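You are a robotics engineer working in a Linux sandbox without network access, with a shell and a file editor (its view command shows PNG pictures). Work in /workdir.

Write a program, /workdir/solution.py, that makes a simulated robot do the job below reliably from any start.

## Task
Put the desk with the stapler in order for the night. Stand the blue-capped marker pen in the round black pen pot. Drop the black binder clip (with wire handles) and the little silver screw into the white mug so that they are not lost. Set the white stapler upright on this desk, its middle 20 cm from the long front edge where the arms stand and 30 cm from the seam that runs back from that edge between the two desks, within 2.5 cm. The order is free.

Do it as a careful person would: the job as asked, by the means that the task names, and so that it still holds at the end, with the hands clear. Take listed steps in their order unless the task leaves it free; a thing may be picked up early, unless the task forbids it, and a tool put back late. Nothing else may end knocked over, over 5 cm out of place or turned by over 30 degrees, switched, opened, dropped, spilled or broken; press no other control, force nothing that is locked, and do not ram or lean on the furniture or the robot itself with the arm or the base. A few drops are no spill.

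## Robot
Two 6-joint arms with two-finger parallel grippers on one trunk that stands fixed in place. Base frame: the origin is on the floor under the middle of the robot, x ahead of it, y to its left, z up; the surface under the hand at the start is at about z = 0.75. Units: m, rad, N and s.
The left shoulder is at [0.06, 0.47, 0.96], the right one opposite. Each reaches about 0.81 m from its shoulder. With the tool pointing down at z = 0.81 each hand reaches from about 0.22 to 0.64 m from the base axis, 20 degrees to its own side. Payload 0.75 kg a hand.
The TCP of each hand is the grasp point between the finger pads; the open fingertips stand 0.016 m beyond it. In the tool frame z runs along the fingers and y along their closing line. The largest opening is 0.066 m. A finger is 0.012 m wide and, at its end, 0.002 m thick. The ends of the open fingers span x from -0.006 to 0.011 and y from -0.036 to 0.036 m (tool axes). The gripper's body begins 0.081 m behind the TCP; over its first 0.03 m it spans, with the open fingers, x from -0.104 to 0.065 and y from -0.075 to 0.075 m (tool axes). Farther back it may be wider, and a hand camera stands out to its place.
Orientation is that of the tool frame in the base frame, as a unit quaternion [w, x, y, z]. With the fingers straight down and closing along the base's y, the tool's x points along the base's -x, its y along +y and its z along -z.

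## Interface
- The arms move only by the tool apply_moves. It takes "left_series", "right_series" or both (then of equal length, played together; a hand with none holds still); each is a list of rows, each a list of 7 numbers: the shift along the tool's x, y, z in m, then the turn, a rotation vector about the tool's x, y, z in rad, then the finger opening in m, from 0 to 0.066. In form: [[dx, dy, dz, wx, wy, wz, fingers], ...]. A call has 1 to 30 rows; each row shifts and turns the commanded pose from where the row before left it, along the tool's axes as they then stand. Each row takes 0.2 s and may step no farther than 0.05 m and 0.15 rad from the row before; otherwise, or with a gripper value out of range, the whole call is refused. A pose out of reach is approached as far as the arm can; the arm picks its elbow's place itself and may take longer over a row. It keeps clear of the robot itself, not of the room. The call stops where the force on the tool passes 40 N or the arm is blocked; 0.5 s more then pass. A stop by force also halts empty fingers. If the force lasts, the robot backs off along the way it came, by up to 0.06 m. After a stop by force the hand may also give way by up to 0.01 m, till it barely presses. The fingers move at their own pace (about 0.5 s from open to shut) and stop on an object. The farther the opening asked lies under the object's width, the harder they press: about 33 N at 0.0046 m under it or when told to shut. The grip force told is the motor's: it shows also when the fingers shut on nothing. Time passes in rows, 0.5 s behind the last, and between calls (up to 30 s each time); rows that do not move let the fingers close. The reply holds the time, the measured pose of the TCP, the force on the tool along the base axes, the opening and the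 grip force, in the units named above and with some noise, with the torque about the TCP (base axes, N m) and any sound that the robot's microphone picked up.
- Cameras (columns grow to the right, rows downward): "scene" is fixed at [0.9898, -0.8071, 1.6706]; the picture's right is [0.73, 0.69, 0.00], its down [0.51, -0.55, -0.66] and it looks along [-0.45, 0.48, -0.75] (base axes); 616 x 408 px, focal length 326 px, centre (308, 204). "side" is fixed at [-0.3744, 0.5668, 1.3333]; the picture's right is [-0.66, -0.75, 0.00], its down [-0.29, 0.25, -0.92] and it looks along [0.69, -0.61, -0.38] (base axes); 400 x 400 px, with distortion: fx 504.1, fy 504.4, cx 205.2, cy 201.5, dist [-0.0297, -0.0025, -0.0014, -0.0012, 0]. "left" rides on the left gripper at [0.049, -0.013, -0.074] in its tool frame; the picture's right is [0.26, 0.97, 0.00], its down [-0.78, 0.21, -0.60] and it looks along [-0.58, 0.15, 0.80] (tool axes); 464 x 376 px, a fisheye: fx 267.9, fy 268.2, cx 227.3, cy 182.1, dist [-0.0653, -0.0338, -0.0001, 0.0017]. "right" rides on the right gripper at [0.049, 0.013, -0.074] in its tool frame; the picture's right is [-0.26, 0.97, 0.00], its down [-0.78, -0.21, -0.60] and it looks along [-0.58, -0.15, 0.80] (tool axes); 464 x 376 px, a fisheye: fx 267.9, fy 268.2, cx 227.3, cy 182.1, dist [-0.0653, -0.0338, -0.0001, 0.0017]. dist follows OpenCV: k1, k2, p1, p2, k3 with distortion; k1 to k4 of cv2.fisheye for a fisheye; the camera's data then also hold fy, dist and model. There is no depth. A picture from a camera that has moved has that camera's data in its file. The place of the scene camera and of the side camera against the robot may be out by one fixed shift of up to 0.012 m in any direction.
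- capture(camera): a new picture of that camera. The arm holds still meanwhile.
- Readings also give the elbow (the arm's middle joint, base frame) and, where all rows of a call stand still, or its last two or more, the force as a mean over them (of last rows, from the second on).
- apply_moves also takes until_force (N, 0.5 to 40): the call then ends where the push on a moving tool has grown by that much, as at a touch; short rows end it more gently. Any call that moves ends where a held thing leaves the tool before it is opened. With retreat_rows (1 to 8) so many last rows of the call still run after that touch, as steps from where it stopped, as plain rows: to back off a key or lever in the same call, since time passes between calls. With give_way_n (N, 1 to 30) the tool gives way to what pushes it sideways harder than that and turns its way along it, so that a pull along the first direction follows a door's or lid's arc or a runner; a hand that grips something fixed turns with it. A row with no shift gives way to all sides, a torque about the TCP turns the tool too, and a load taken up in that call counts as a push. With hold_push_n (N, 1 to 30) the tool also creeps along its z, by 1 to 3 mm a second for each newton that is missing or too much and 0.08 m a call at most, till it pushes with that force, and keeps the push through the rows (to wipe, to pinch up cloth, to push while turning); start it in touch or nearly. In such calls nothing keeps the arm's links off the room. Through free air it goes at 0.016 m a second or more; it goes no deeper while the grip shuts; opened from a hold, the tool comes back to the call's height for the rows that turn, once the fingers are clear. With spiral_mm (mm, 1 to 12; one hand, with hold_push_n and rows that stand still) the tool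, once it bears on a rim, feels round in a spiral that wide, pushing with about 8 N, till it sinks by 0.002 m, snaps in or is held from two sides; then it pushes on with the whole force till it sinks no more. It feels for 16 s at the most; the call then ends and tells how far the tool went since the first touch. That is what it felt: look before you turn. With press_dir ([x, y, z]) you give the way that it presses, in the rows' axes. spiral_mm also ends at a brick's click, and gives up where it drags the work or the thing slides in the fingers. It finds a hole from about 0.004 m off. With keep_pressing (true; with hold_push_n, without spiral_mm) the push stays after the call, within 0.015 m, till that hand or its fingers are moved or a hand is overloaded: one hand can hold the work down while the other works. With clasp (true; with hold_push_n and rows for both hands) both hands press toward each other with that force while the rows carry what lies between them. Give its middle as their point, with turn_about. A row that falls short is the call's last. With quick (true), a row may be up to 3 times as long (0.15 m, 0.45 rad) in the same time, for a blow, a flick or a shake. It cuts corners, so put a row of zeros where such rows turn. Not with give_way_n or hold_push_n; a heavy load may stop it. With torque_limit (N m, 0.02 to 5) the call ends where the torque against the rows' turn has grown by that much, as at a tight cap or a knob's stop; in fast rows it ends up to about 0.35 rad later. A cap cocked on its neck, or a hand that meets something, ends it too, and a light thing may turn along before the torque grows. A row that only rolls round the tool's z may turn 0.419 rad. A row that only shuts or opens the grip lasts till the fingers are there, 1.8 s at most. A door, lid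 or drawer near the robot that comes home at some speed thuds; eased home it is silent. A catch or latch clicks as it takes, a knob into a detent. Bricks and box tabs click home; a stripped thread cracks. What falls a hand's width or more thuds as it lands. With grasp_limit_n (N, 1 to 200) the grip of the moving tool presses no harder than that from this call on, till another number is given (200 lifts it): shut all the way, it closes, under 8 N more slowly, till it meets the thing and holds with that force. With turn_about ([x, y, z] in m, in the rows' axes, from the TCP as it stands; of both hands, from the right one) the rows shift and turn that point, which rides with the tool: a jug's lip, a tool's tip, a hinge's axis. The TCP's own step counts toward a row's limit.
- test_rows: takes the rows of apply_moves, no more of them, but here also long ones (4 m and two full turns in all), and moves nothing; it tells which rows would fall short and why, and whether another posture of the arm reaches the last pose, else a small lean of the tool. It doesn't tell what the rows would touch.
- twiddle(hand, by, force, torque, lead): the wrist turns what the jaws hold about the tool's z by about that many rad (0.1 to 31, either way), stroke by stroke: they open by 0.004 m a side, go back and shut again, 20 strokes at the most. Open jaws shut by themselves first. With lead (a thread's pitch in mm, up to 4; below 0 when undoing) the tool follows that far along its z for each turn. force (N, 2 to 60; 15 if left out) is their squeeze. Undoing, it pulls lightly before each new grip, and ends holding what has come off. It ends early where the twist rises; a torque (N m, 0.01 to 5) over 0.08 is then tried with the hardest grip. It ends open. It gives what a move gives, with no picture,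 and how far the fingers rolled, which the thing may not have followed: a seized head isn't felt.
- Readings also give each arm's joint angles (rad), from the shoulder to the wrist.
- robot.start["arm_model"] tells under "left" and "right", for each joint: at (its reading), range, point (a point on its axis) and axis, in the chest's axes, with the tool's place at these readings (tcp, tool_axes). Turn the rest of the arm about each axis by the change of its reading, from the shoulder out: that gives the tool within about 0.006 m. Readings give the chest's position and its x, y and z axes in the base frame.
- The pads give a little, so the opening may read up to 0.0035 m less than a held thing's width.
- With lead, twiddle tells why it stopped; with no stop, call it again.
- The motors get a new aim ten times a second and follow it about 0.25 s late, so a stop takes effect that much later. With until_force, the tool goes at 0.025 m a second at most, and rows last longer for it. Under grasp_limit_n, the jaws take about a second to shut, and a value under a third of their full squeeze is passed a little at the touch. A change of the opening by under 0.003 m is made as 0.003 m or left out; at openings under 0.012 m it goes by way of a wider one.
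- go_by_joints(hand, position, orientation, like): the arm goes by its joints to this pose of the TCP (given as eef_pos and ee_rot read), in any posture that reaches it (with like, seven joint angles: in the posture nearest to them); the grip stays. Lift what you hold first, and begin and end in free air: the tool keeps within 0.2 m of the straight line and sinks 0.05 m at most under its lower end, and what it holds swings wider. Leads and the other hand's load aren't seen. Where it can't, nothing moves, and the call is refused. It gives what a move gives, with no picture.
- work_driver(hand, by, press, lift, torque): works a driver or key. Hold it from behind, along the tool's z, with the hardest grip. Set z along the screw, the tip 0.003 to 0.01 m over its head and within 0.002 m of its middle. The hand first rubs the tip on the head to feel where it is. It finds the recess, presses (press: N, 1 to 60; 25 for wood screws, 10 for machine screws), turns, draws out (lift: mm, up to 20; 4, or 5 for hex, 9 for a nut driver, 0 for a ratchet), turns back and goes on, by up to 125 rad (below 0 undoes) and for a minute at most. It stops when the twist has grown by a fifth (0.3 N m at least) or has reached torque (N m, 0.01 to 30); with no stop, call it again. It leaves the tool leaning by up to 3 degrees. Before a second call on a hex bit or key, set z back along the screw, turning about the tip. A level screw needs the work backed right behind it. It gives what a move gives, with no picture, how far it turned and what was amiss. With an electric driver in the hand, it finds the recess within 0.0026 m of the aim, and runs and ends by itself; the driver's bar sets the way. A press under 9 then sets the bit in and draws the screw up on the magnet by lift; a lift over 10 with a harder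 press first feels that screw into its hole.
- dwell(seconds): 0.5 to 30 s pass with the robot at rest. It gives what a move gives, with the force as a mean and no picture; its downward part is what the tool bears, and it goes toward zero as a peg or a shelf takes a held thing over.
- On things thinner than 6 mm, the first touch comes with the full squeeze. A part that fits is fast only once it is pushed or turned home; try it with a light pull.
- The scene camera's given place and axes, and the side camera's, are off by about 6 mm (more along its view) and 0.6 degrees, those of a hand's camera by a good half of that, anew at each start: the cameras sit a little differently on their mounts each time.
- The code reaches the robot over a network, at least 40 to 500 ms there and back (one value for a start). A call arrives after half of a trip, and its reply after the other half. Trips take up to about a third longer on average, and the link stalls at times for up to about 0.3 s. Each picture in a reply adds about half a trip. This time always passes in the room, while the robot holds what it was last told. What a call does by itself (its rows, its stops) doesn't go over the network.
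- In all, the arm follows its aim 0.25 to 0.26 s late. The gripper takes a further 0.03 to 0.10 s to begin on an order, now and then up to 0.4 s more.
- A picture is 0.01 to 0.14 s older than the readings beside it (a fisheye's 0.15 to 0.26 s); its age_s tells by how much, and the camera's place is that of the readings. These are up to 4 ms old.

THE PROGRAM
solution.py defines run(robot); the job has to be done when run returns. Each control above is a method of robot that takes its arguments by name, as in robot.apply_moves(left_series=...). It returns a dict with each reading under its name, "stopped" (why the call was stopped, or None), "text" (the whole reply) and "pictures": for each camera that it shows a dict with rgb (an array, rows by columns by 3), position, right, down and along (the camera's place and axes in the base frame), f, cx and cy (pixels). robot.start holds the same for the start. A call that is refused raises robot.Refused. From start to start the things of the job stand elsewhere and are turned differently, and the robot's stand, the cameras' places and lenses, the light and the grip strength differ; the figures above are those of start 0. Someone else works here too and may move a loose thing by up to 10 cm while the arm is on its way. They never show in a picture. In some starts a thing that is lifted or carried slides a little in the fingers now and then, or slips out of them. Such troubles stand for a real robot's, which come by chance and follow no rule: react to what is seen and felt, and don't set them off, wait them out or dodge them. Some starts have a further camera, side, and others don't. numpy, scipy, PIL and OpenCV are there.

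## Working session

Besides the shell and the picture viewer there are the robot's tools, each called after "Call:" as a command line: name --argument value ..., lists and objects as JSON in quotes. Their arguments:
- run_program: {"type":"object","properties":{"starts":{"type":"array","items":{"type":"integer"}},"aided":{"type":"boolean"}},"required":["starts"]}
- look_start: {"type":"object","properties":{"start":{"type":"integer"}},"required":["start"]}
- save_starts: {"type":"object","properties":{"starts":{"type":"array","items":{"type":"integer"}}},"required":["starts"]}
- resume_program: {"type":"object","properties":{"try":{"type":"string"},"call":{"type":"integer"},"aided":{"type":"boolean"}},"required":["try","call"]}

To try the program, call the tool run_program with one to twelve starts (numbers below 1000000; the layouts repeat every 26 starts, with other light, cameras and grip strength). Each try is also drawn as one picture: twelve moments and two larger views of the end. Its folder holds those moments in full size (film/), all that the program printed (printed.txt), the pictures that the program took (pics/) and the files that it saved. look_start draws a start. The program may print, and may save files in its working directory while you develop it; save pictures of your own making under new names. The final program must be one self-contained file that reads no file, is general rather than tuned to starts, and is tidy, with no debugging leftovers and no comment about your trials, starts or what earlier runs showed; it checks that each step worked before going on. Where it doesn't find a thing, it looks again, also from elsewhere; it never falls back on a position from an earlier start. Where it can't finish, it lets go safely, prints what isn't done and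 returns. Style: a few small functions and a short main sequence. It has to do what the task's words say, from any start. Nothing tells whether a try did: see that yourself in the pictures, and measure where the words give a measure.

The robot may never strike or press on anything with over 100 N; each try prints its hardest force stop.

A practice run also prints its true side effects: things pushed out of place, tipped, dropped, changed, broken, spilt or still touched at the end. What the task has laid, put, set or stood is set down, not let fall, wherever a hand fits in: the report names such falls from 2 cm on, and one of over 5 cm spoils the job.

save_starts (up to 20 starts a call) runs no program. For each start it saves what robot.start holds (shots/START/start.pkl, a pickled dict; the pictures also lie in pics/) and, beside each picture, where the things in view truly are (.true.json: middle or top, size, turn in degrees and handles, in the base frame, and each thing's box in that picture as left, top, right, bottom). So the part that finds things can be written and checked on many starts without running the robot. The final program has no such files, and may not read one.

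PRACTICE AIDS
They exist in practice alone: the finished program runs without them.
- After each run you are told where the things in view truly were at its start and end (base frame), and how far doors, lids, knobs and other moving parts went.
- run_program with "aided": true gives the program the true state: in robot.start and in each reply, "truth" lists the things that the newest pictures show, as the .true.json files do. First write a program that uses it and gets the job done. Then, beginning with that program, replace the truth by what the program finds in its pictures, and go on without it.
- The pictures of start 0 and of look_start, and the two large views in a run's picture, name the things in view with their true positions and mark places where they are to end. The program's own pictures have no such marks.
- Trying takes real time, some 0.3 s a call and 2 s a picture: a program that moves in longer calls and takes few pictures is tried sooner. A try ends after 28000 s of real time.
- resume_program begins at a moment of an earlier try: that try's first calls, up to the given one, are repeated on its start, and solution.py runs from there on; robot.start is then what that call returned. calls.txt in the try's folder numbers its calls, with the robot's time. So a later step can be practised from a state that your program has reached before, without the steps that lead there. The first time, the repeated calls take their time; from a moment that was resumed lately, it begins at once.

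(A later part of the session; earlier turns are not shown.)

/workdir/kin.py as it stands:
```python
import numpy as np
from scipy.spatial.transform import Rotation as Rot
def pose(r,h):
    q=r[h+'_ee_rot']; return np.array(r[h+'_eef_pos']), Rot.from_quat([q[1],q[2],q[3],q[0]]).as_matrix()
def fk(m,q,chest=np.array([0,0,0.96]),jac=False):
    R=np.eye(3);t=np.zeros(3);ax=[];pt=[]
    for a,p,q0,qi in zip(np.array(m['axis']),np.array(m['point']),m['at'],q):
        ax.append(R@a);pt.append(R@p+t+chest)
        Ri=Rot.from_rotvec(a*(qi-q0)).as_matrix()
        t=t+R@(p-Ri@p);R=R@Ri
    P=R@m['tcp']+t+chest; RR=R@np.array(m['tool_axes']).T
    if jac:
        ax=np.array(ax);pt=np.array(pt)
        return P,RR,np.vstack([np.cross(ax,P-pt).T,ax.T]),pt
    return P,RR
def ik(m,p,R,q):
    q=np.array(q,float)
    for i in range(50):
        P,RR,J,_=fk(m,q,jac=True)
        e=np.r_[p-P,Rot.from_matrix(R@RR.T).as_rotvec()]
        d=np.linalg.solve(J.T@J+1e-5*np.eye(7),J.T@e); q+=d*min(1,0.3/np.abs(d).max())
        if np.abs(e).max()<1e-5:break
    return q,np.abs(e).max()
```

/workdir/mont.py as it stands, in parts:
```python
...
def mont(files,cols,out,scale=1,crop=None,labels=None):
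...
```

View /workdir/v/a.png

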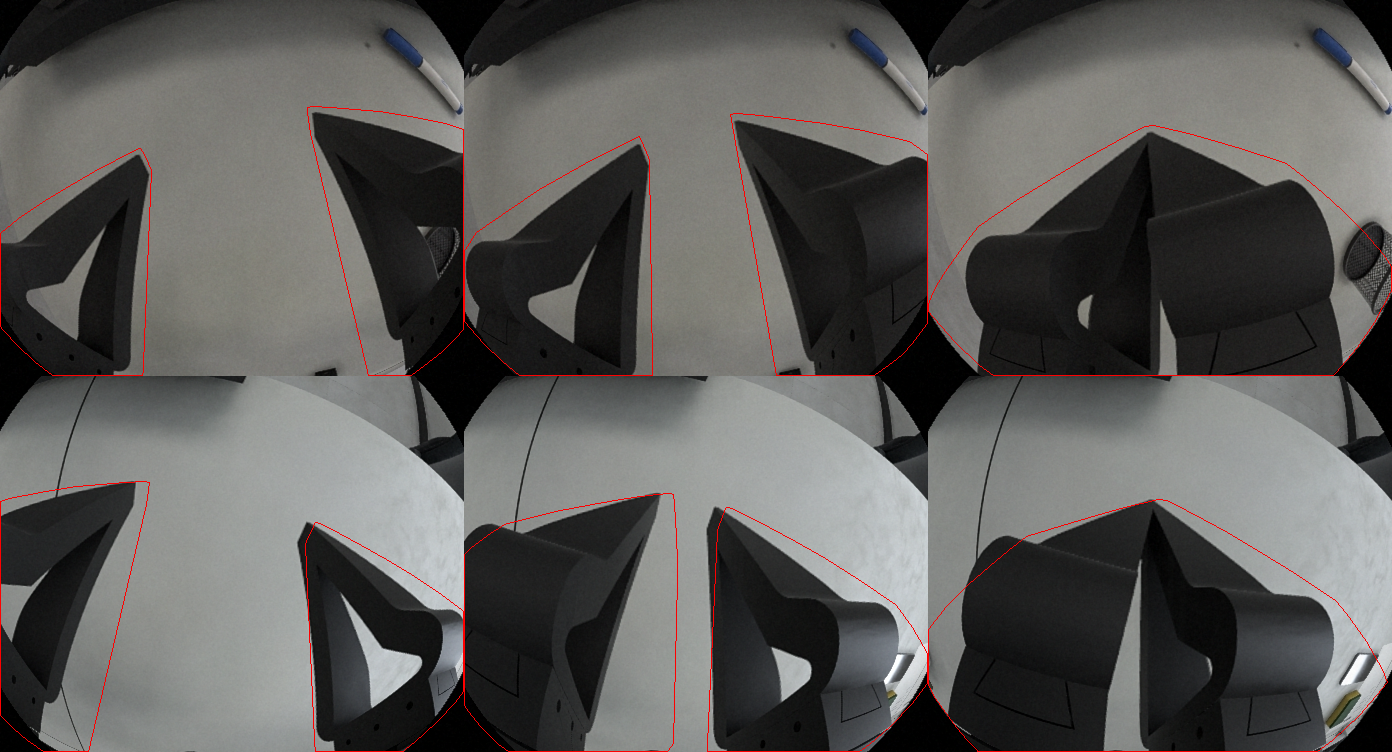

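```bash
cd /workdir && ls && cat k2.py camlib.py mont.py t1.py solution.py
```

```text
__pycache__
camlib.py
fitmodel.py
gt.py
gt2.py
k2.py
kin.py
mont.py
pics
runs
shots
show_truth.py
solution.py
start0
t1.py
v
import numpy as np
from scipy.spatial.transform import Rotation as Rot
def turn(axes,*angles):
    return Rot.from_euler(axes,np.stack(np.broadcast_arrays(*angles),-1)).as_matrix()
class Kin:
    def __init__(s,start,name):
        m=start['arm_model'][name]; pt=np.array(m['point']); s.sign=np.sign(m['axis'][0][2])
        s.sh=pt[1]+start['chest position']; s.lim=np.array(m['range'])[[0,1,3,4,5,6]]
        s.L=[np.linalg.norm(a-b) for a,b in ((pt[3],pt[1]),(pt[5],pt[3]),(np.array(m['tcp']),pt[5]))]
        s.a=0.1974; s.flip=np.array([s.sign,1,1,s.sign,1,s.sign])
    def fk(s,q):
        q=np.moveaxis(q*s.flip,-1,0)
        el=s.sh+s.L[0]*turn('ZY',q[0],q[1]+s.a)[...,2]; F=turn('ZY',q[0],q[1]+q[2]); w=el+s.L[1]*F[...,2]
        R=F@turn('ZYZ',*q[3:]); return w+s.L[2]*R[...,2],R,el,w
    def ik(s,p,R,near):
        w=p-s.L[2]*R[:,2]-s.sh; d=np.linalg.norm(w)
        if d>s.L[0]+s.L[1]-0.008: return None
        bend=np.arccos((d*d-s.L[0]**2-s.L[1]**2)/(2*s.L[0]*s.L[1]))
        up=np.arctan2(np.hypot(w[0],w[1]),w[2])-np.arctan2(s.L[1]*np.sin(bend),s.L[0]+s.L[1]*np.cos(bend))
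        az=np.arctan2(w[1],w[0]); e=Rot.from_matrix(turn('ZY',az,up+bend).T@R).as_euler('ZYZ')
        out=[]
        for e2 in (e,[e[0]+np.pi,-e[1],e[2]+np.pi]):
            q=np.r_[az,up-s.a,bend+s.a,(np.array(e2)+np.pi)%(2*np.pi)-np.pi]*s.flip
            if np.all((q>s.lim[:,0]+0.05)&(q<s.lim[:,1]-0.05)): out.append(q)
        return min(out,key=lambda q:np.abs(q-near).sum()) if out else None
import numpy as np, cv2, json, glob, pickle
def axes(p): return np.array([p['right'],p['down'],p['along']],float)
def project(p,X):
    X=np.asarray(X,float); c=(X-np.asarray(p['position']))@axes(p).T
    if p.get('model')=='fisheye':
        r=np.hypot(c[...,0],c[...,1]); th=np.arctan2(r,c[...,2]); k=p['dist']
        td=th*(1+k[0]*th**2+k[1]*th**4+k[2]*th**6+k[3]*th**8)
        x=c[...,0]*td/np.maximum(r,1e-9); y=c[...,1]*td/np.maximum(r,1e-9)
    else:
        x=c[...,0]/c[...,2]; y=c[...,1]/c[...,2]
        if 'dist' in p:
            k1,k2,p1,p2,k3=p['dist']; r2=x*x+y*y; g=1+k1*r2+k2*r2**2+k3*r2**3
            x,y=x*g+2*p1*x*y+p2*(r2+2*x*x), y*g+p1*(r2+2*y*y)+2*p2*x*y
    return np.stack([p['f']*x+p['cx'],p.get('fy',p['f'])*y+p['cy']],-1)
def truth(s):
    th={}
    for f in glob.glob(f'shots/{s}/pics/*.true.json'):
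        for t in json.load(open(f))['things']: th[t['name']]=t
    return th
def start(s): return pickle.load(open(f'shots/{s}/start.pkl','rb'))
def ray(p,u):
    u=np.asarray(u,float).reshape(-1,1,2); K=np.array([[p['f'],0,p['cx']],[0,p.get('fy',p['f']),p['cy']],[0,0,1]])
    if p.get('model')=='fisheye': n=cv2.fisheye.undistortPoints(u,K,np.array(p['dist']))
    else: n=cv2.undistortPoints(u,K,np.array(p.get('dist',[0,0,0,0.])))
    d=np.c_[n[:,0],np.ones(len(n))]@axes(p); return d/np.linalg.norm(d,axis=1)[:,None]
def onplane(p,u,z):
    d=ray(p,u); return p['position']+d*((z-p['position'][2])/d[:,2])[:,None]
def tri(O,D):
    A=sum(np.eye(3)-np.outer(d,d) for d in D); b=sum((np.eye(3)-np.outer(d,d))@o for o,d in zip(O,D)); return np.linalg.solve(A,b)
import cv2,numpy as np,sys
def mont(files,cols,out,scale=1,crop=None,labels=None):
    ims=[]
    for i,f in enumerate(files):
        im=cv2.imread(f) if isinstance(f,str) else f
        if crop: im=im[crop[1]:crop[3],crop[0]:crop[2]]
        im=cv2.resize(im,None,fx=scale,fy=scale,interpolation=cv2.INTER_CUBIC if scale>1 else cv2.INTER_AREA)
        if labels: cv2.putText(im,str(labels[i]),(3,14),0,0.5,(0,255,255),1)
        ims.append(im)
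    h=max(i.shape[0] for i in ims); w=max(i.shape[1] for i in ims)
    rows=(len(ims)+cols-1)//cols
    M=np.zeros((rows*h,cols*w,3),np.uint8)
    for k,im in enumerate(ims):
        M[k//cols*h:k//cols*h+im.shape[0],k%cols*w:k%cols*w+im.shape[1]]=im
    cv2.imwrite(out,M)
from gt2 import *
from k2 import *
from mont import mont
import os
FINGER=np.array([[x,y,z] for x,z,t in ((0.010,0.016,0.002),(-0.001,0.016,0.002),(0.029,-0.048,0.025),(0.031,-0.07,0.03),(-0.023,-0.058,0.025),(-0.023,-0.08,0.04)) for y in (0,t)])
def fmask(p,P,R,g):
    m=np.zeros(p['rgb'].shape[:2],np.uint8)
    for s in (-1,1):
        F=(FINGER+[0,g/2,0])*[1,s,1]; F=np.linspace(F[:,None],F[None],7).reshape(-1,3)
        u=project(p,P+F@R.T); cv2.fillConvexPoly(m,cv2.convexHull(u.astype(np.int32)),1)
    return m
if __name__=='__main__':
    # mean apex over starts
    A={'left':[],'right':[]}
    for s in range(13):
        st=start(s)
        for h in A:
            p=st['pictures'][h]; P,R=pose(st,h); g=cv2.GaussianBlur(p['rgb'].mean(2),(0,0),0.7); out=[]
            for sg in (-1,1):
                u=project(p,P+R@[0.009,sg*0.034,0.016]); d=u-project(p,P+R@[0.004,sg*0.038,0.0]); d/=np.linalg.norm(d)
                x0,y0=(u-22).astype(int); w=g[y0:y0+44,x0:x0+44]; th=(np.percentile(w,5)+np.percentile(w,75))/2
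                yy,xx=np.nonzero(w<th); k=np.argsort(xx*d[0]+yy*d[1])[-3:]; a=np.array([xx[k].mean()+x0,yy[k].mean()+y0])
                r=R.T@ray(p,a)[0]; o=R.T@(p['position']-P); out.append(o+r*(0.016-o[2])/r[2])
            A[h].append(np.ravel(out))
    for h in A: print(h,(np.median(A[h],0)*1e3).round(1)); print((np.array(A[h])[:,[0,1,3,4]]*1e3).round(1).T)
    st,L=pickle.load(open('runs/004_start1/log.pkl','rb')); ims=[]
    for i in (0,2,5,10,13,15):
        l=L[i];h=l['h'];p=l['c']['pictures'][h];m=fmask(p,*pose(l['r'],h),l['r'][h+'_grip_width']); im=p['rgb'][...,::-1].copy()
        cv2.drawContours(im,cv2.findContours(m,0,1)[0],-1,(0,0,255)); ims.append(im)
    mont(ims,3,'v/a.png')
import sys; sys.path.insert(0,'/workdir')
from k2 import *
from kin import pose
import pickle,time
np.set_printoptions(suppress=True,linewidth=200,precision=3)
def run(robot):
    st=robot.start; LOG=[]; T={t['name']:t for t in st['truth']}
    rng=np.random.default_rng(int(abs(st['pictures']['scene']['position'][0])*1e4))
    back=T['front right desk']['top'][0]+0.31 if 'front right desk' in T else 0.7
    def go(h,K,q):
        p,R,_,_=K.fk(q); x,y,z,w=Rot.from_matrix(R).as_quat()
        return robot.go_by_joints(hand=h,position=p.tolist(),orientation=[w,x,y,z],like=np.insert(q,2,0).tolist())
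    KK={h:Kin(st,h) for h in ('left','right')}
    park=np.array([0.0,-0.5,1.8,0,1.75,0])
    go('right',KK['right'],park)
    for h,n in (('left',30),('right',14)):
        K=KK[h]; q=np.delete(st[h+'_joint angles'],2); k=0
        while k<n:
            aim=np.array([rng.uniform(0.28,back-0.1),rng.uniform(0.05,0.45) if h=='left' else rng.uniform(-0.25,0.15),0.75])
            yaw=rng.uniform(-np.pi,np.pi); R=turn('ZYX',yaw,rng.uniform(-0.5,0.5),rng.uniform(-0.3,0.3))@np.diag([-1.,1,-1])
            p=aim-R@np.array([-0.34,0,0.94])*rng.uniform(0.25,0.5)-R@[0.049,0,-0.074]
            if p[2]<0.97 or p[0]>back-0.17 or p[0]<0.25: continue
            q1=K.ik(p,R,q)
            if q1 is None or abs(q1[3])>1.2: continue
            P=K.fk(np.linspace(q,q1,20))[0]
            if P[:,2].min()<0.95 or P[:,0].max()>back-0.15: continue
            t=time.time()
            try: r=go(h,K,q1)
            except robot.Refused as e: print('refused',e,q,q1); continue
            c=robot.capture(camera=h); LOG.append(dict(h=h,r=r,c=c,q=q1)); k+=1
            print(h,round(time.time()-t,1),r['clock'],r['stopped'],q1,np.delete(r[h+'_joint angles'],2)-q1); q=q1
        go(h,K,park)
    pickle.dump((st,LOG),open('log.pkl','wb'))
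```

```bash
cd /workdir && cat gt.py gt2.py fitmodel.py show_truth.py; ls runs runs/*|head -80
```

```text
import numpy as np, cv2, pickle, sys
from camlib import *
from kin import *
from scipy.optimize import least_squares, minimize
from scipy.ndimage import map_coordinates
np.set_printoptions(suppress=True,linewidth=200)
def moved(p,x):
    q=dict(p); A=axes(p)@Rot.from_rotvec(x[:3]).as_matrix().T
    q['right'],q['down'],q['along']=A; q['position']=p['position']+x[3:6]; return q
def circle(c,r,n=40):
    a=np.arange(n)*2*np.pi/n; return np.array(c)+r*np.c_[np.cos(a),np.sin(a),0*a], np.c_[-np.sin(a),np.cos(a),0*a]
def line(a,b,n):
    a=np.array(a);b=np.array(b); return np.linspace(a,b,n), np.tile((b-a)/np.linalg.norm(b-a),(n,1))
def finger_mask(ims):
    m=np.max([i.mean(2) for i in ims],0); return cv2.erode((m>95).astype(np.uint8),np.ones((7,7)))
def ridge(g,s):
    g=cv2.GaussianBlur(np.log(g+10),(0,0),s)
    xx=cv2.Sobel(g,cv2.CV_32F,2,0);yy=cv2.Sobel(g,cv2.CV_32F,0,2);xy=cv2.Sobel(g,cv2.CV_32F,1,1)
    return xx,xy,yy
def score(p,H,mask,curves,w=None):
    tot=0
    for X,T,sign,wt in curves:
        u=project(p,X); t=project(p,X+1e-3*T)-u; t/=np.linalg.norm(t,axis=1)[:,None]+1e-12; n=np.c_[-t[:,1],t[:,0]]
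        f=lambda a: map_coordinates(a,u[:,::-1].T,order=1)
        v=(f(H[0])*n[:,0]**2+2*f(H[1])*n[:,0]*n[:,1]+f(H[2])*n[:,1]**2)*sign*f(mask)
        tot+=wt*np.tanh(v/w).sum()
    return tot
if __name__=='__main__':
  for run in sys.argv[1:]:
    st,L=pickle.load(open(f'runs/{run}/log.pkl','rb'))
    P=[l['c']['pictures']['left'] for l in L]
    mask=finger_mask([p['rgb'] for p in P]).astype(np.float32)
    mug=np.array([0.576,0.278,0.845])-0.019*np.array([np.cos(np.radians(-12)),np.sin(np.radians(-12)),0])
    curves=[(*line([0.25,0.45,0.75],[1.2,0.45,0.75],60),1,1),(*line([0.75,0.27,0.75],[0.75,0.65,0.75],30),1,1),(*circle(mug,0.037),-1,0.7),(*circle([0.479,-0.148,0.846],0.038),1,0.5)]
    out=[];ims=[]
    for p,l in zip(P,L):
        g=p['rgb'].mean(2).astype(np.float32)
        H=ridge(g,2.5)
        G=np.radians(np.arange(-5,5.1,1.25)); c=[(score(moved(p,np.array([a,b,d,0,0,0])),H,mask,curves,0.02),a,b,d) for a in G for b in G for d in G]
        c.sort(reverse=True); best=None
        H1=ridge(g,1.2)
        for cc in c[:3]:
            x=np.r_[cc[1:],0,0,0]; sc=np.array([0.01]*3+[0.003]*3)
            for HH,w in ((H,0.03),(H1,0.15)):
                r=minimize(lambda z:-score(moved(p,z*sc),HH,mask,curves,w)+0.02*(z[3:]**2).sum(),x/sc,method='Nelder-Mead',options=dict(initial_simplex=x/sc+np.vstack([np.zeros(6),np.eye(6)*0.7]),xatol=0.02,fatol=0.01)); x=r.x*sc
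            if best is None or r.fun<best[0]: best=(r.fun,x)
        x=best[1]; q=moved(p,x); out.append(x)
        tp,tR=pose(l['r'],'left'); dR=Rot.from_rotvec(x[:3]).as_matrix(); tt=q['position']+dR@(tp-p['position'])
        print(len(out)-1,round(best[0]),'rot base',np.degrees(x[:3]).round(1),'rot tool',np.degrees(tR.T@x[:3]).round(1),'cam',(x[3:]*1e3).round(0),'tcp',((tt-tp)*1e3).round(0))
        im=p['rgb'][...,::-1].copy()
        for X,*_ in curves+[(np.array([[0.404,0.201,0.756],[0.462,0.131,0.758]]),)]:
            for u in project(q,X): cv2.circle(im,tuple(int(round(a)) for a in u),1,(0,0,255),-1)
        ims.append(im)
    pickle.dump(out,open(f'runs/{run}/gt.pkl','wb'))
    from mont import mont
    mont(ims[:34:3],4,f'v/gt_{run}.png')
from gt import *
import json
def fingers(L,h):
    m=np.max([l['c']['pictures'][h]['rgb'].mean(2) for l in L if l['h']==h],0); return cv2.erode((m>0.62*np.percentile(m,80)).astype(np.uint8),np.ones((7,7))).astype(np.float32)
def things(st,L):
    T={t['name']:t for t in st['truth']}
    for l in L:
        for t in l['c'].get('truth',[]): T.setdefault(t['name'],t)
    return T
def dirv(t): a=np.radians(t['yaw']); return np.array([np.cos(a),np.sin(a),0])
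if __name__=='__main__':
  for run in sys.argv[1:]:
    st,L=pickle.load(open(f'runs/{run}/log.pkl','rb')); T=things(st,L)
    xb=T['front right desk']['top'][0]+0.31; ys=T['front right desk']['top'][1]+0.6
    mug=T['mug']['centre']-0.019*dirv(T['mug']); mug[2]=0.844; pot=np.array(T['pen pot']['centre']); pot[2]=0.846
    pen=np.array(T['marker pen']['centre']); pd=dirv(T['marker pen'])
    curves=[(*line([0.22,ys,0.75],[1.2,ys,0.75],80),1,1),(*line([xb,ys-0.16,0.75],[xb,ys+0.16,0.75],30),1,1),(*circle(mug,0.037),-1,0.7),(*circle(pot,0.038),1,0.7)]
    M={h:fingers(L,h) for h in ('left','right')}
    out=[];ims=[]
    for l in L:
        p=l['c']['pictures'][l['h']]; mask=M[l['h']]
        g=p['rgb'].mean(2).astype(np.float32); f=p['rgb'].astype(np.float32)
        blue=cv2.GaussianBlur(np.clip(np.log((f[...,2]+10)/(f[...,0]+10))-0.25,0,0.4),(0,0),1.5)*mask
        bp=np.array([pen+pd*a for a in (0.025,0.04,0.055,0.062,-0.064,-0.064)])
        def S(x,HH,w):
            q=moved(p,x); return score(q,HH,mask,curves,w)+8*map_coordinates(blue,project(q,bp)[:,::-1].T,order=1).sum()
        H=ridge(g,2.5)
        G=np.radians(np.arange(-6,6.1,1.5)); c=[(S(np.array([a,b,d,0,0,0]),H,0.02),a,b,d) for a in G for b in G for d in G]
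        c.sort(reverse=True); best=None
        H1=ridge(g,1.2)
        for cc in c[:5]:
            x=np.r_[cc[1:],0,0,0]; sc=np.array([0.01]*3+[0.003]*3)
            for HH,w in ((H,0.03),(H1,0.15)):
                r=minimize(lambda z:-S(z*sc,HH,w)+0.05*(z[3:]**2).sum(),x/sc,method='Nelder-Mead',options=dict(initial_simplex=x/sc+np.vstack([np.zeros(6),np.eye(6)*0.7]),xatol=0.02,fatol=0.01)); x=r.x*sc
            if best is None or r.fun<best[0]: best=(r.fun,x)
        x=best[1]; q=moved(p,x)
        nvis=[(map_coordinates(mask,project(q,c[0])[:,::-1].T,order=0)).sum() for c in curves]
        out.append((best[0],x,nvis))
        tp,tR=pose(l['r'],l['h']); dR=Rot.from_rotvec(x[:3]).as_matrix(); tt=q['position']+dR@(tp-p['position'])
        if best[0]<-60: print(len(out)-1,l['h'][0],round(best[0]),'q6 %5.2f'%l['q'][5],'B',np.degrees(x[:3]).round(1),'T',np.degrees(tR.T@x[:3]).round(1),'tcp',((tt-tp)*1e3).round(0))
    pickle.dump(out,open(f'runs/{run}/gt.pkl','wb'))
from gt2 import *
for run in sys.argv[1:]:
    st,L=pickle.load(open(f'runs/{run}/log.pkl','rb')); G=pickle.load(open(f'runs/{run}/gt.pkl','rb'))
    for h in ('left','right'):
        m=st['arm_model'][h]; rows=[]
        for l,(sc,x,nv) in zip(L,G):
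            if l['h']!=h or sc>-55: continue
            p=l['c']['pictures'][h]; P,R,J,pt=fk(m,l['r'][h+'_joint angles'],jac=True)
            tt=x[3:]+np.cross(x[:3],P-p['position']); rows.append((J[:,[0,1,3,4,5,6]],R,x[:3],tt,P,l['q']))
        if len(rows)<4: continue
        W=np.array([r[2] for r in rows]); D=np.array([r[3] for r in rows])
        def fit(A,y):
            r=least_squares(lambda z:np.r_[A@z-y,z*0.05],np.zeros(A.shape[1]),loss='soft_l1',f_scale=0.005); return r.x,(A@r.x-y).reshape(-1,3)
        print(run,h,len(rows),'|w| median',np.degrees(np.median(np.linalg.norm(W,axis=1))).round(1),'tcp mean',(np.median(D,0)*1e3).round(0),'spread',(np.median(np.abs(D-np.median(D,0)),0)*1e3).round(1))
        for name,A in dict(base=np.vstack([np.eye(3) for r in rows]),tool=np.vstack([r[1] for r in rows]),both=np.vstack([np.c_[np.eye(3),r[1]] for r in rows]),joints=np.vstack([r[0][3:] for r in rows]),jt=np.vstack([np.c_[r[0][3:],r[1][:,:2]] for r in rows])).items():
            z,res=fit(A,W.ravel()); print('   ',name,np.degrees(z).round(1),'res',np.degrees(np.median(np.linalg.norm(res,axis=1))).round(2))
import json,glob,sys,pickle,os
import numpy as np
for s in sorted(map(int,os.listdir('shots'))):
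    th={}
    for f in glob.glob(f'shots/{s}/pics/*.true.json'):
        for t in json.load(open(f))['things']: th[t['name']]=t
    st=pickle.load(open(f'shots/{s}/start.pkl','rb'))
    print('==',s,list(st['pictures']), st['left_eef_pos'],st['right_eef_pos'],st['chest position'], st['pictures']['scene']['position'],st['pictures']['scene']['f'])
    for n,t in th.items():
        if 'moves' in t: continue
        print('   ',n,t.get('centre',t.get('top')),t.get('size'),t.get('yaw'),t.get('tilt'),t.get('foot_top_z'))
runs:
002_start0
003_start1
003_start27
003_start53
004_start1
005_start2
005_start3
005_start4
005_start6

runs/002_start0:
calls.txt
film
film.png
log.pkl
pics
printed.txt
solution.py

runs/003_start1:
calls.txt
film
film.png
gt.pkl
log.pkl
pics
printed.txt
solution.py

runs/003_start27:
calls.txt
film
film.png
gt.pkl
log.pkl
pics
printed.txt
solution.py

runs/003_start53:
calls.txt
film
film.png
gt.pkl
log.pkl
pics
printed.txt
solution.py

runs/004_start1:
calls.txt
film
film.png
log.pkl
pics
printed.txt
solution.py

runs/005_start2:
calls.txt
film
film.png
gt.pkl
log.pkl
pics
printed.txt
solution.py

runs/005_start3:
calls.txt
film
film.png
gt.pkl
log.pkl
pics
printed.txt
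solution.py

runs/005_start4:
```

View /workdir/start0/pics/000_scene.png

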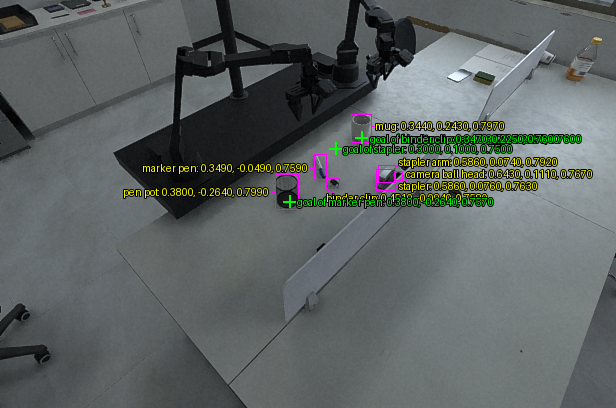

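```bash
cd /workdir && python show_truth.py | grep -v "desk\|phone\|mouse\|bottle" | cut -c1-150 | head -130; python -c "
from mont import *
import glob
f=sorted(glob.glob('runs/005_start4/pics/*left.png'))[:12]
mont(f,4,'v/a.png')
f=sorted(glob.glob('runs/004_start1/pics/*.png'));print(len(f))
mont(f[-12:],4,'v/b.png')
"
```

```text
== 0 ['scene', 'right', 'left', 'side'] [0.3896, 0.2376, 1.0336] [0.3342, -0.1156, 1.033] [0.0001, 0.0001, 0.9599] [ 0.9898 -0.8071  1.6706] 325.5
    marker pen [0.349, -0.049, 0.759] [0.135, 0.02, 0.018] -33.0 0 [0.75, 0.768]
    pen pot [0.38, -0.264, 0.799] [0.08, 0.08, 0.098] -50.0 0 [0.75, 0.848]
    furniture screw [0.312, 0.106, 0.756] [0.013, 0.012, 0.012] -69.0 11 [0.749, 0.763]
    mug [0.344, 0.243, 0.797] [0.116, 0.078, 0.095] 99.0 0 [0.75, 0.845]
    binder clip [0.451, -0.094, 0.758] [0.032, 0.053, 0.017] 171.0 0 [0.75, 0.767]
    stapler [0.586, 0.076, 0.763] [0.117, 0.032, 0.026] -80.0 0 [0.75, 0.776]
    camera ball head [0.643, 0.111, 0.767] [0.035, 0.063, 0.035] -90.0 0 [0.75, 0.785]
== 1 ['scene', 'right', 'left', 'side'] [0.3439, 0.2388, 1.0795] [0.3483, -0.0636, 1.0325] [0.0001, 0.0, 0.96] [ 0.9091 -0.6612  1.8334] 331.5
    marker pen [0.261, -0.16, 0.759] [0.135, 0.02, 0.018] -126.0 0 [0.75, 0.768]
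    pen pot [0.479, -0.148, 0.799] [0.08, 0.08, 0.098] 90.0 0 [0.75, 0.848]
    furniture screw [0.404, 0.201, 0.756] [0.013, 0.012, 0.012] -28.0 11 [0.749, 0.763]
    mug [0.576, 0.278, 0.797] [0.116, 0.078, 0.095] -12.0 0 [0.75, 0.845]
    binder clip [0.462, 0.131, 0.758] [0.032, 0.053, 0.017] -125.0 0 [0.75, 0.767]
    stapler [0.617, 0.092, 0.763] [0.117, 0.032, 0.026] -81.0 0 [0.75, 0.776]
== 2 ['scene', 'right', 'left', 'side'] [0.2785, 0.2194, 1.1588] [0.3518, -0.0412, 1.031] [-0.0002, 0.0001, 0.96] [1.1521 0.8799 1.7764] 560.5
    marker pen [0.288, -0.008, 0.759] [0.135, 0.02, 0.018] 173.0 0 [0.75, 0.768]
    pen pot [0.471, -0.045, 0.799] [0.08, 0.08, 0.098] -115.0 0 [0.75, 0.848]
    furniture screw [0.34, 0.217, 0.756] [0.013, 0.012, 0.012] 18.0 11 [0.749, 0.763]
    mug [0.475, 0.374, 0.797] [0.116, 0.078, 0.095] 43.0 0 [0.75, 0.845]
    binder clip [0.604, 0.079, 0.758] [0.032, 0.053, 0.017] -160.0 0 [0.75, 0.767]
    stapler [0.667, 0.193, 0.763] [0.117, 0.032, 0.026] -81.0 0 [0.75, 0.776]
== 3 ['scene', 'right', 'left', 'side'] [0.33, 0.2578, 1.1064] [0.2896, 0.0085, 1.0317] [0.0001, -0.0002, 0.9602] [ 1.0408 -0.7122  1.6584] 321.3
    marker pen [0.362, 0.058, 0.759] [0.135, 0.02, 0.018] 169.0 0 [0.75, 0.768]
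    pen pot [0.447, -0.107, 0.799] [0.08, 0.08, 0.098] 172.0 0 [0.75, 0.848]
    furniture screw [0.32, 0.268, 0.756] [0.013, 0.012, 0.012] 13.0 11 [0.749, 0.763]
    mug [0.403, 0.406, 0.797] [0.116, 0.078, 0.095] -76.0 0 [0.75, 0.845]
    binder clip [0.489, 0.039, 0.758] [0.032, 0.053, 0.017] -130.0 0 [0.75, 0.767]
    stapler [0.621, 0.207, 0.763] [0.117, 0.032, 0.026] -81.0 0 [0.75, 0.776]
== 4 ['scene', 'right', 'left', 'side'] [0.3712, 0.399, 1.0833] [0.2895, -0.0117, 1.0528] [0.0, 0.0, 0.9601] [ 1.169  -0.1607  1.789 ] 458.9
    marker pen [0.271, 0.101, 0.759] [0.135, 0.02, 0.018] -8.0 0 [0.75, 0.768]
    pen pot [0.595, -0.024, 0.799] [0.08, 0.08, 0.098] -159.0 0 [0.75, 0.848]
    furniture screw [0.251, 0.397, 0.756] [0.013, 0.012, 0.012] -142.0 11 [0.749, 0.763]
    mug [0.498, 0.441, 0.797] [0.116, 0.078, 0.095] -31.0 0 [0.75, 0.845]
    binder clip [0.458, 0.016, 0.758] [0.032, 0.053, 0.017] 149.0 0 [0.75, 0.767]
    stapler [0.623, 0.17, 0.763] [0.117, 0.032, 0.026] -81.0 0 [0.75, 0.776]
== 5 ['scene', 'right', 'left', 'side'] [0.2853, 0.2105, 1.1475] [0.3479, -0.066, 1.0318] [-0.0, -0.0, 0.96] [1.0295 0.9166 1.8349] 560.5
    marker pen [0.243, -0.104, 0.759] [0.135, 0.02, 0.018] -44.0 0 [0.75, 0.768]
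    pen pot [0.563, -0.176, 0.799] [0.08, 0.08, 0.098] 20.0 0 [0.75, 0.848]
    furniture screw [0.377, 0.168, 0.756] [0.013, 0.012, 0.012] -53.0 11 [0.749, 0.763]
    mug [0.567, 0.409, 0.797] [0.116, 0.078, 0.095] 80.0 0 [0.75, 0.845]
    binder clip [0.405, 0.043, 0.758] [0.032, 0.053, 0.017] -37.0 0 [0.75, 0.767]
    stapler [0.62, 0.098, 0.763] [0.117, 0.032, 0.026] -81.0 0 [0.75, 0.776]
== 6 ['scene', 'right', 'left', 'side'] [0.2846, 0.2121, 1.1498] [0.3501, -0.0558, 1.0326] [-0.0001, 0.0001, 0.9601] [0.5806 0.4561 1.8939] 493.0
    marker pen [0.276, -0.1, 0.759] [0.135, 0.02, 0.018] -10.0 0 [0.75, 0.768]
    pen pot [0.446, -0.231, 0.799] [0.08, 0.08, 0.098] -78.0 0 [0.75, 0.848]
    furniture screw [0.196, 0.377, 0.756] [0.013, 0.012, 0.012] -132.0 11 [0.749, 0.763]
    mug [0.442, 0.328, 0.797] [0.116, 0.078, 0.095] 119.0 0 [0.75, 0.845]
    binder clip [0.395, 0.094, 0.758] [0.032, 0.053, 0.017] 155.0 0 [0.75, 0.767]
    stapler [0.572, 0.135, 0.763] [0.117, 0.032, 0.026] -81.0 0 [0.75, 0.776]
    camera ball head [0.644, 0.161, 0.767] [0.035, 0.063, 0.035] -90.0 0 [0.75, 0.785]
== 7 ['scene', 'right', 'left', 'side'] [0.417, 0.4271, 1.0964] [0.2889, 0.0167, 1.0313] [0.0001, 0.0001, 0.9599] [1.0682 1.0081 1.6814] 560.5
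    marker pen [0.34, -0.039, 0.759] [0.135, 0.02, 0.018] -101.0 0 [0.75, 0.768]
    pen pot [0.607, -0.022, 0.799] [0.08, 0.08, 0.098] 107.0 0 [0.75, 0.848]
    furniture screw [0.237, 0.395, 0.756] [0.013, 0.012, 0.012] 32.0 11 [0.749, 0.763]
    mug [0.378, 0.379, 0.797] [0.116, 0.078, 0.095] 11.0 0 [0.75, 0.845]
    binder clip [0.463, 0.176, 0.758] [0.032, 0.053, 0.017] -157.0 0 [0.75, 0.767]
    stapler [0.617, 0.193, 0.763] [0.117, 0.032, 0.026] -81.0 0 [0.75, 0.776]
== 8 ['scene', 'right', 'left', 'side'] [0.2959, 0.1959, 1.0961] [0.3462, -0.0731, 1.0329] [0.0001, -0.0, 0.96] [ 0.997  -0.5105  1.8513] 342.2
    marker pen [0.354, -0.006, 0.759] [0.135, 0.02, 0.018] -15.0 0 [0.75, 0.768]
    pen pot [0.48, -0.154, 0.799] [0.08, 0.08, 0.098] 59.0 0 [0.75, 0.848]
    furniture screw [0.279, 0.17, 0.756] [0.013, 0.012, 0.012] -12.0 11 [0.749, 0.763]
    mug [0.395, 0.284, 0.797] [0.116, 0.078, 0.095] -84.0 0 [0.75, 0.845]
    binder clip [0.557, 0.075, 0.758] [0.032, 0.053, 0.017] -161.0 0 [0.75, 0.767]
    stapler [0.636, 0.126, 0.763] [0.117, 0.032, 0.026] -80.0 0 [0.75, 0.776]
== 9 ['scene', 'right', 'left', 'side'] [0.2886, 0.2055, 1.1437] [0.3531, -0.027, 1.0312] [0.0, 0.0001, 0.9598] [0.4982 0.8078 1.6201] 486.1
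    marker pen [0.36, -0.138, 0.759] [0.135, 0.02, 0.018] -86.0 0 [0.75, 0.768]
    pen pot [0.557, -0.024, 0.799] [0.08, 0.08, 0.098] -68.0 0 [0.75, 0.848]
    furniture screw [0.404, 0.309, 0.756] [0.013, 0.012, 0.012] 62.0 11 [0.749, 0.763]
    mug [0.543, 0.41, 0.797] [0.116, 0.078, 0.095] 163.0 0 [0.75, 0.845]
    binder clip [0.46, -0.02, 0.758] [0.032, 0.053, 0.017] 95.0 0 [0.75, 0.767]
    stapler [0.672, 0.11, 0.763] [0.117, 0.032, 0.026] -81.0 0 [0.75, 0.776]
== 10 ['scene', 'right', 'left', 'side'] [0.3967, 0.4202, 1.0916] [0.2901, -0.0052, 1.0319] [-0.0001, 0.0, 0.96] [0.8829 0.6876 1.5013] 501.2
    marker pen [0.244, 0.085, 0.759] [0.135, 0.02, 0.018] 108.0 0 [0.75, 0.768]
    pen pot [0.355, -0.097, 0.799] [0.08, 0.08, 0.098] -71.0 0 [0.75, 0.848]
    furniture screw [0.355, 0.335, 0.756] [0.013, 0.012, 0.012] -67.0 11 [0.749, 0.763]
    mug [0.451, 0.238, 0.797] [0.116, 0.078, 0.095] 171.0 0 [0.75, 0.845]
    binder clip [0.554, 0.082, 0.758] [0.032, 0.053, 0.017] 103.0 0 [0.75, 0.767]
    stapler [0.57, 0.238, 0.763] [0.117, 0.032, 0.026] -81.0 0 [0.75, 0.776]
== 11 ['scene', 'right', 'left', 'side'] [0.3941, 0.2781, 1.056] [0.344, -0.0817, 1.0322] [0.0, -0.0001, 0.9598] [0.838  0.6568 1.625 ] 560.5
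    marker pen [0.261, -0.133, 0.759] [0.135, 0.02, 0.018] -44.0 0 [0.75, 0.768]
    pen pot [0.644, -0.059, 0.799] [0.08, 0.08, 0.098] 114.0 0 [0.75, 0.848]
    furniture screw [0.241, 0.392, 0.756] [0.013, 0.012, 0.012] -69.0 11 [0.749, 0.763]
    mug [0.509, 0.261, 0.797] [0.116, 0.078, 0.095] 63.0 0 [0.75, 0.845]
    binder clip [0.462, 0.062, 0.758] [0.032, 0.053, 0.017] -119.0 0 [0.75, 0.767]
    stapler [0.624, 0.157, 0.763] [0.117, 0.032, 0.026] -81.0 0 [0.75, 0.776]
    camera ball head [0.694, 0.161, 0.767] [0.035, 0.063, 0.035] -90.0 0 [0.75, 0.785]
== 12 ['scene', 'right', 'left', 'side'] [0.31, 0.2817, 1.1064] [0.346, -0.0741, 1.0321] [0.0, -0.0, 0.96] [ 1.0726 -0.6936  1.6918] 328.8
    marker pen [0.227, 0.06, 0.759] [0.135, 0.02, 0.018] -107.0 0 [0.75, 0.768]
    pen pot [0.482, -0.15, 0.799] [0.08, 0.08, 0.098] -21.0 0 [0.75, 0.848]
    furniture screw [0.425, 0.183, 0.756] [0.013, 0.012, 0.012] -53.0 11 [0.749, 0.763]
    mug [0.523, 0.403, 0.797] [0.116, 0.078, 0.095] 120.0 0 [0.75, 0.845]
    binder clip [0.453, 0.098, 0.758] [0.032, 0.053, 0.017] -71.0 0 [0.75, 0.767]
    stapler [0.624, 0.073, 0.763] [0.117, 0.032, 0.026] -81.0 0 [0.75, 0.776]
31
```

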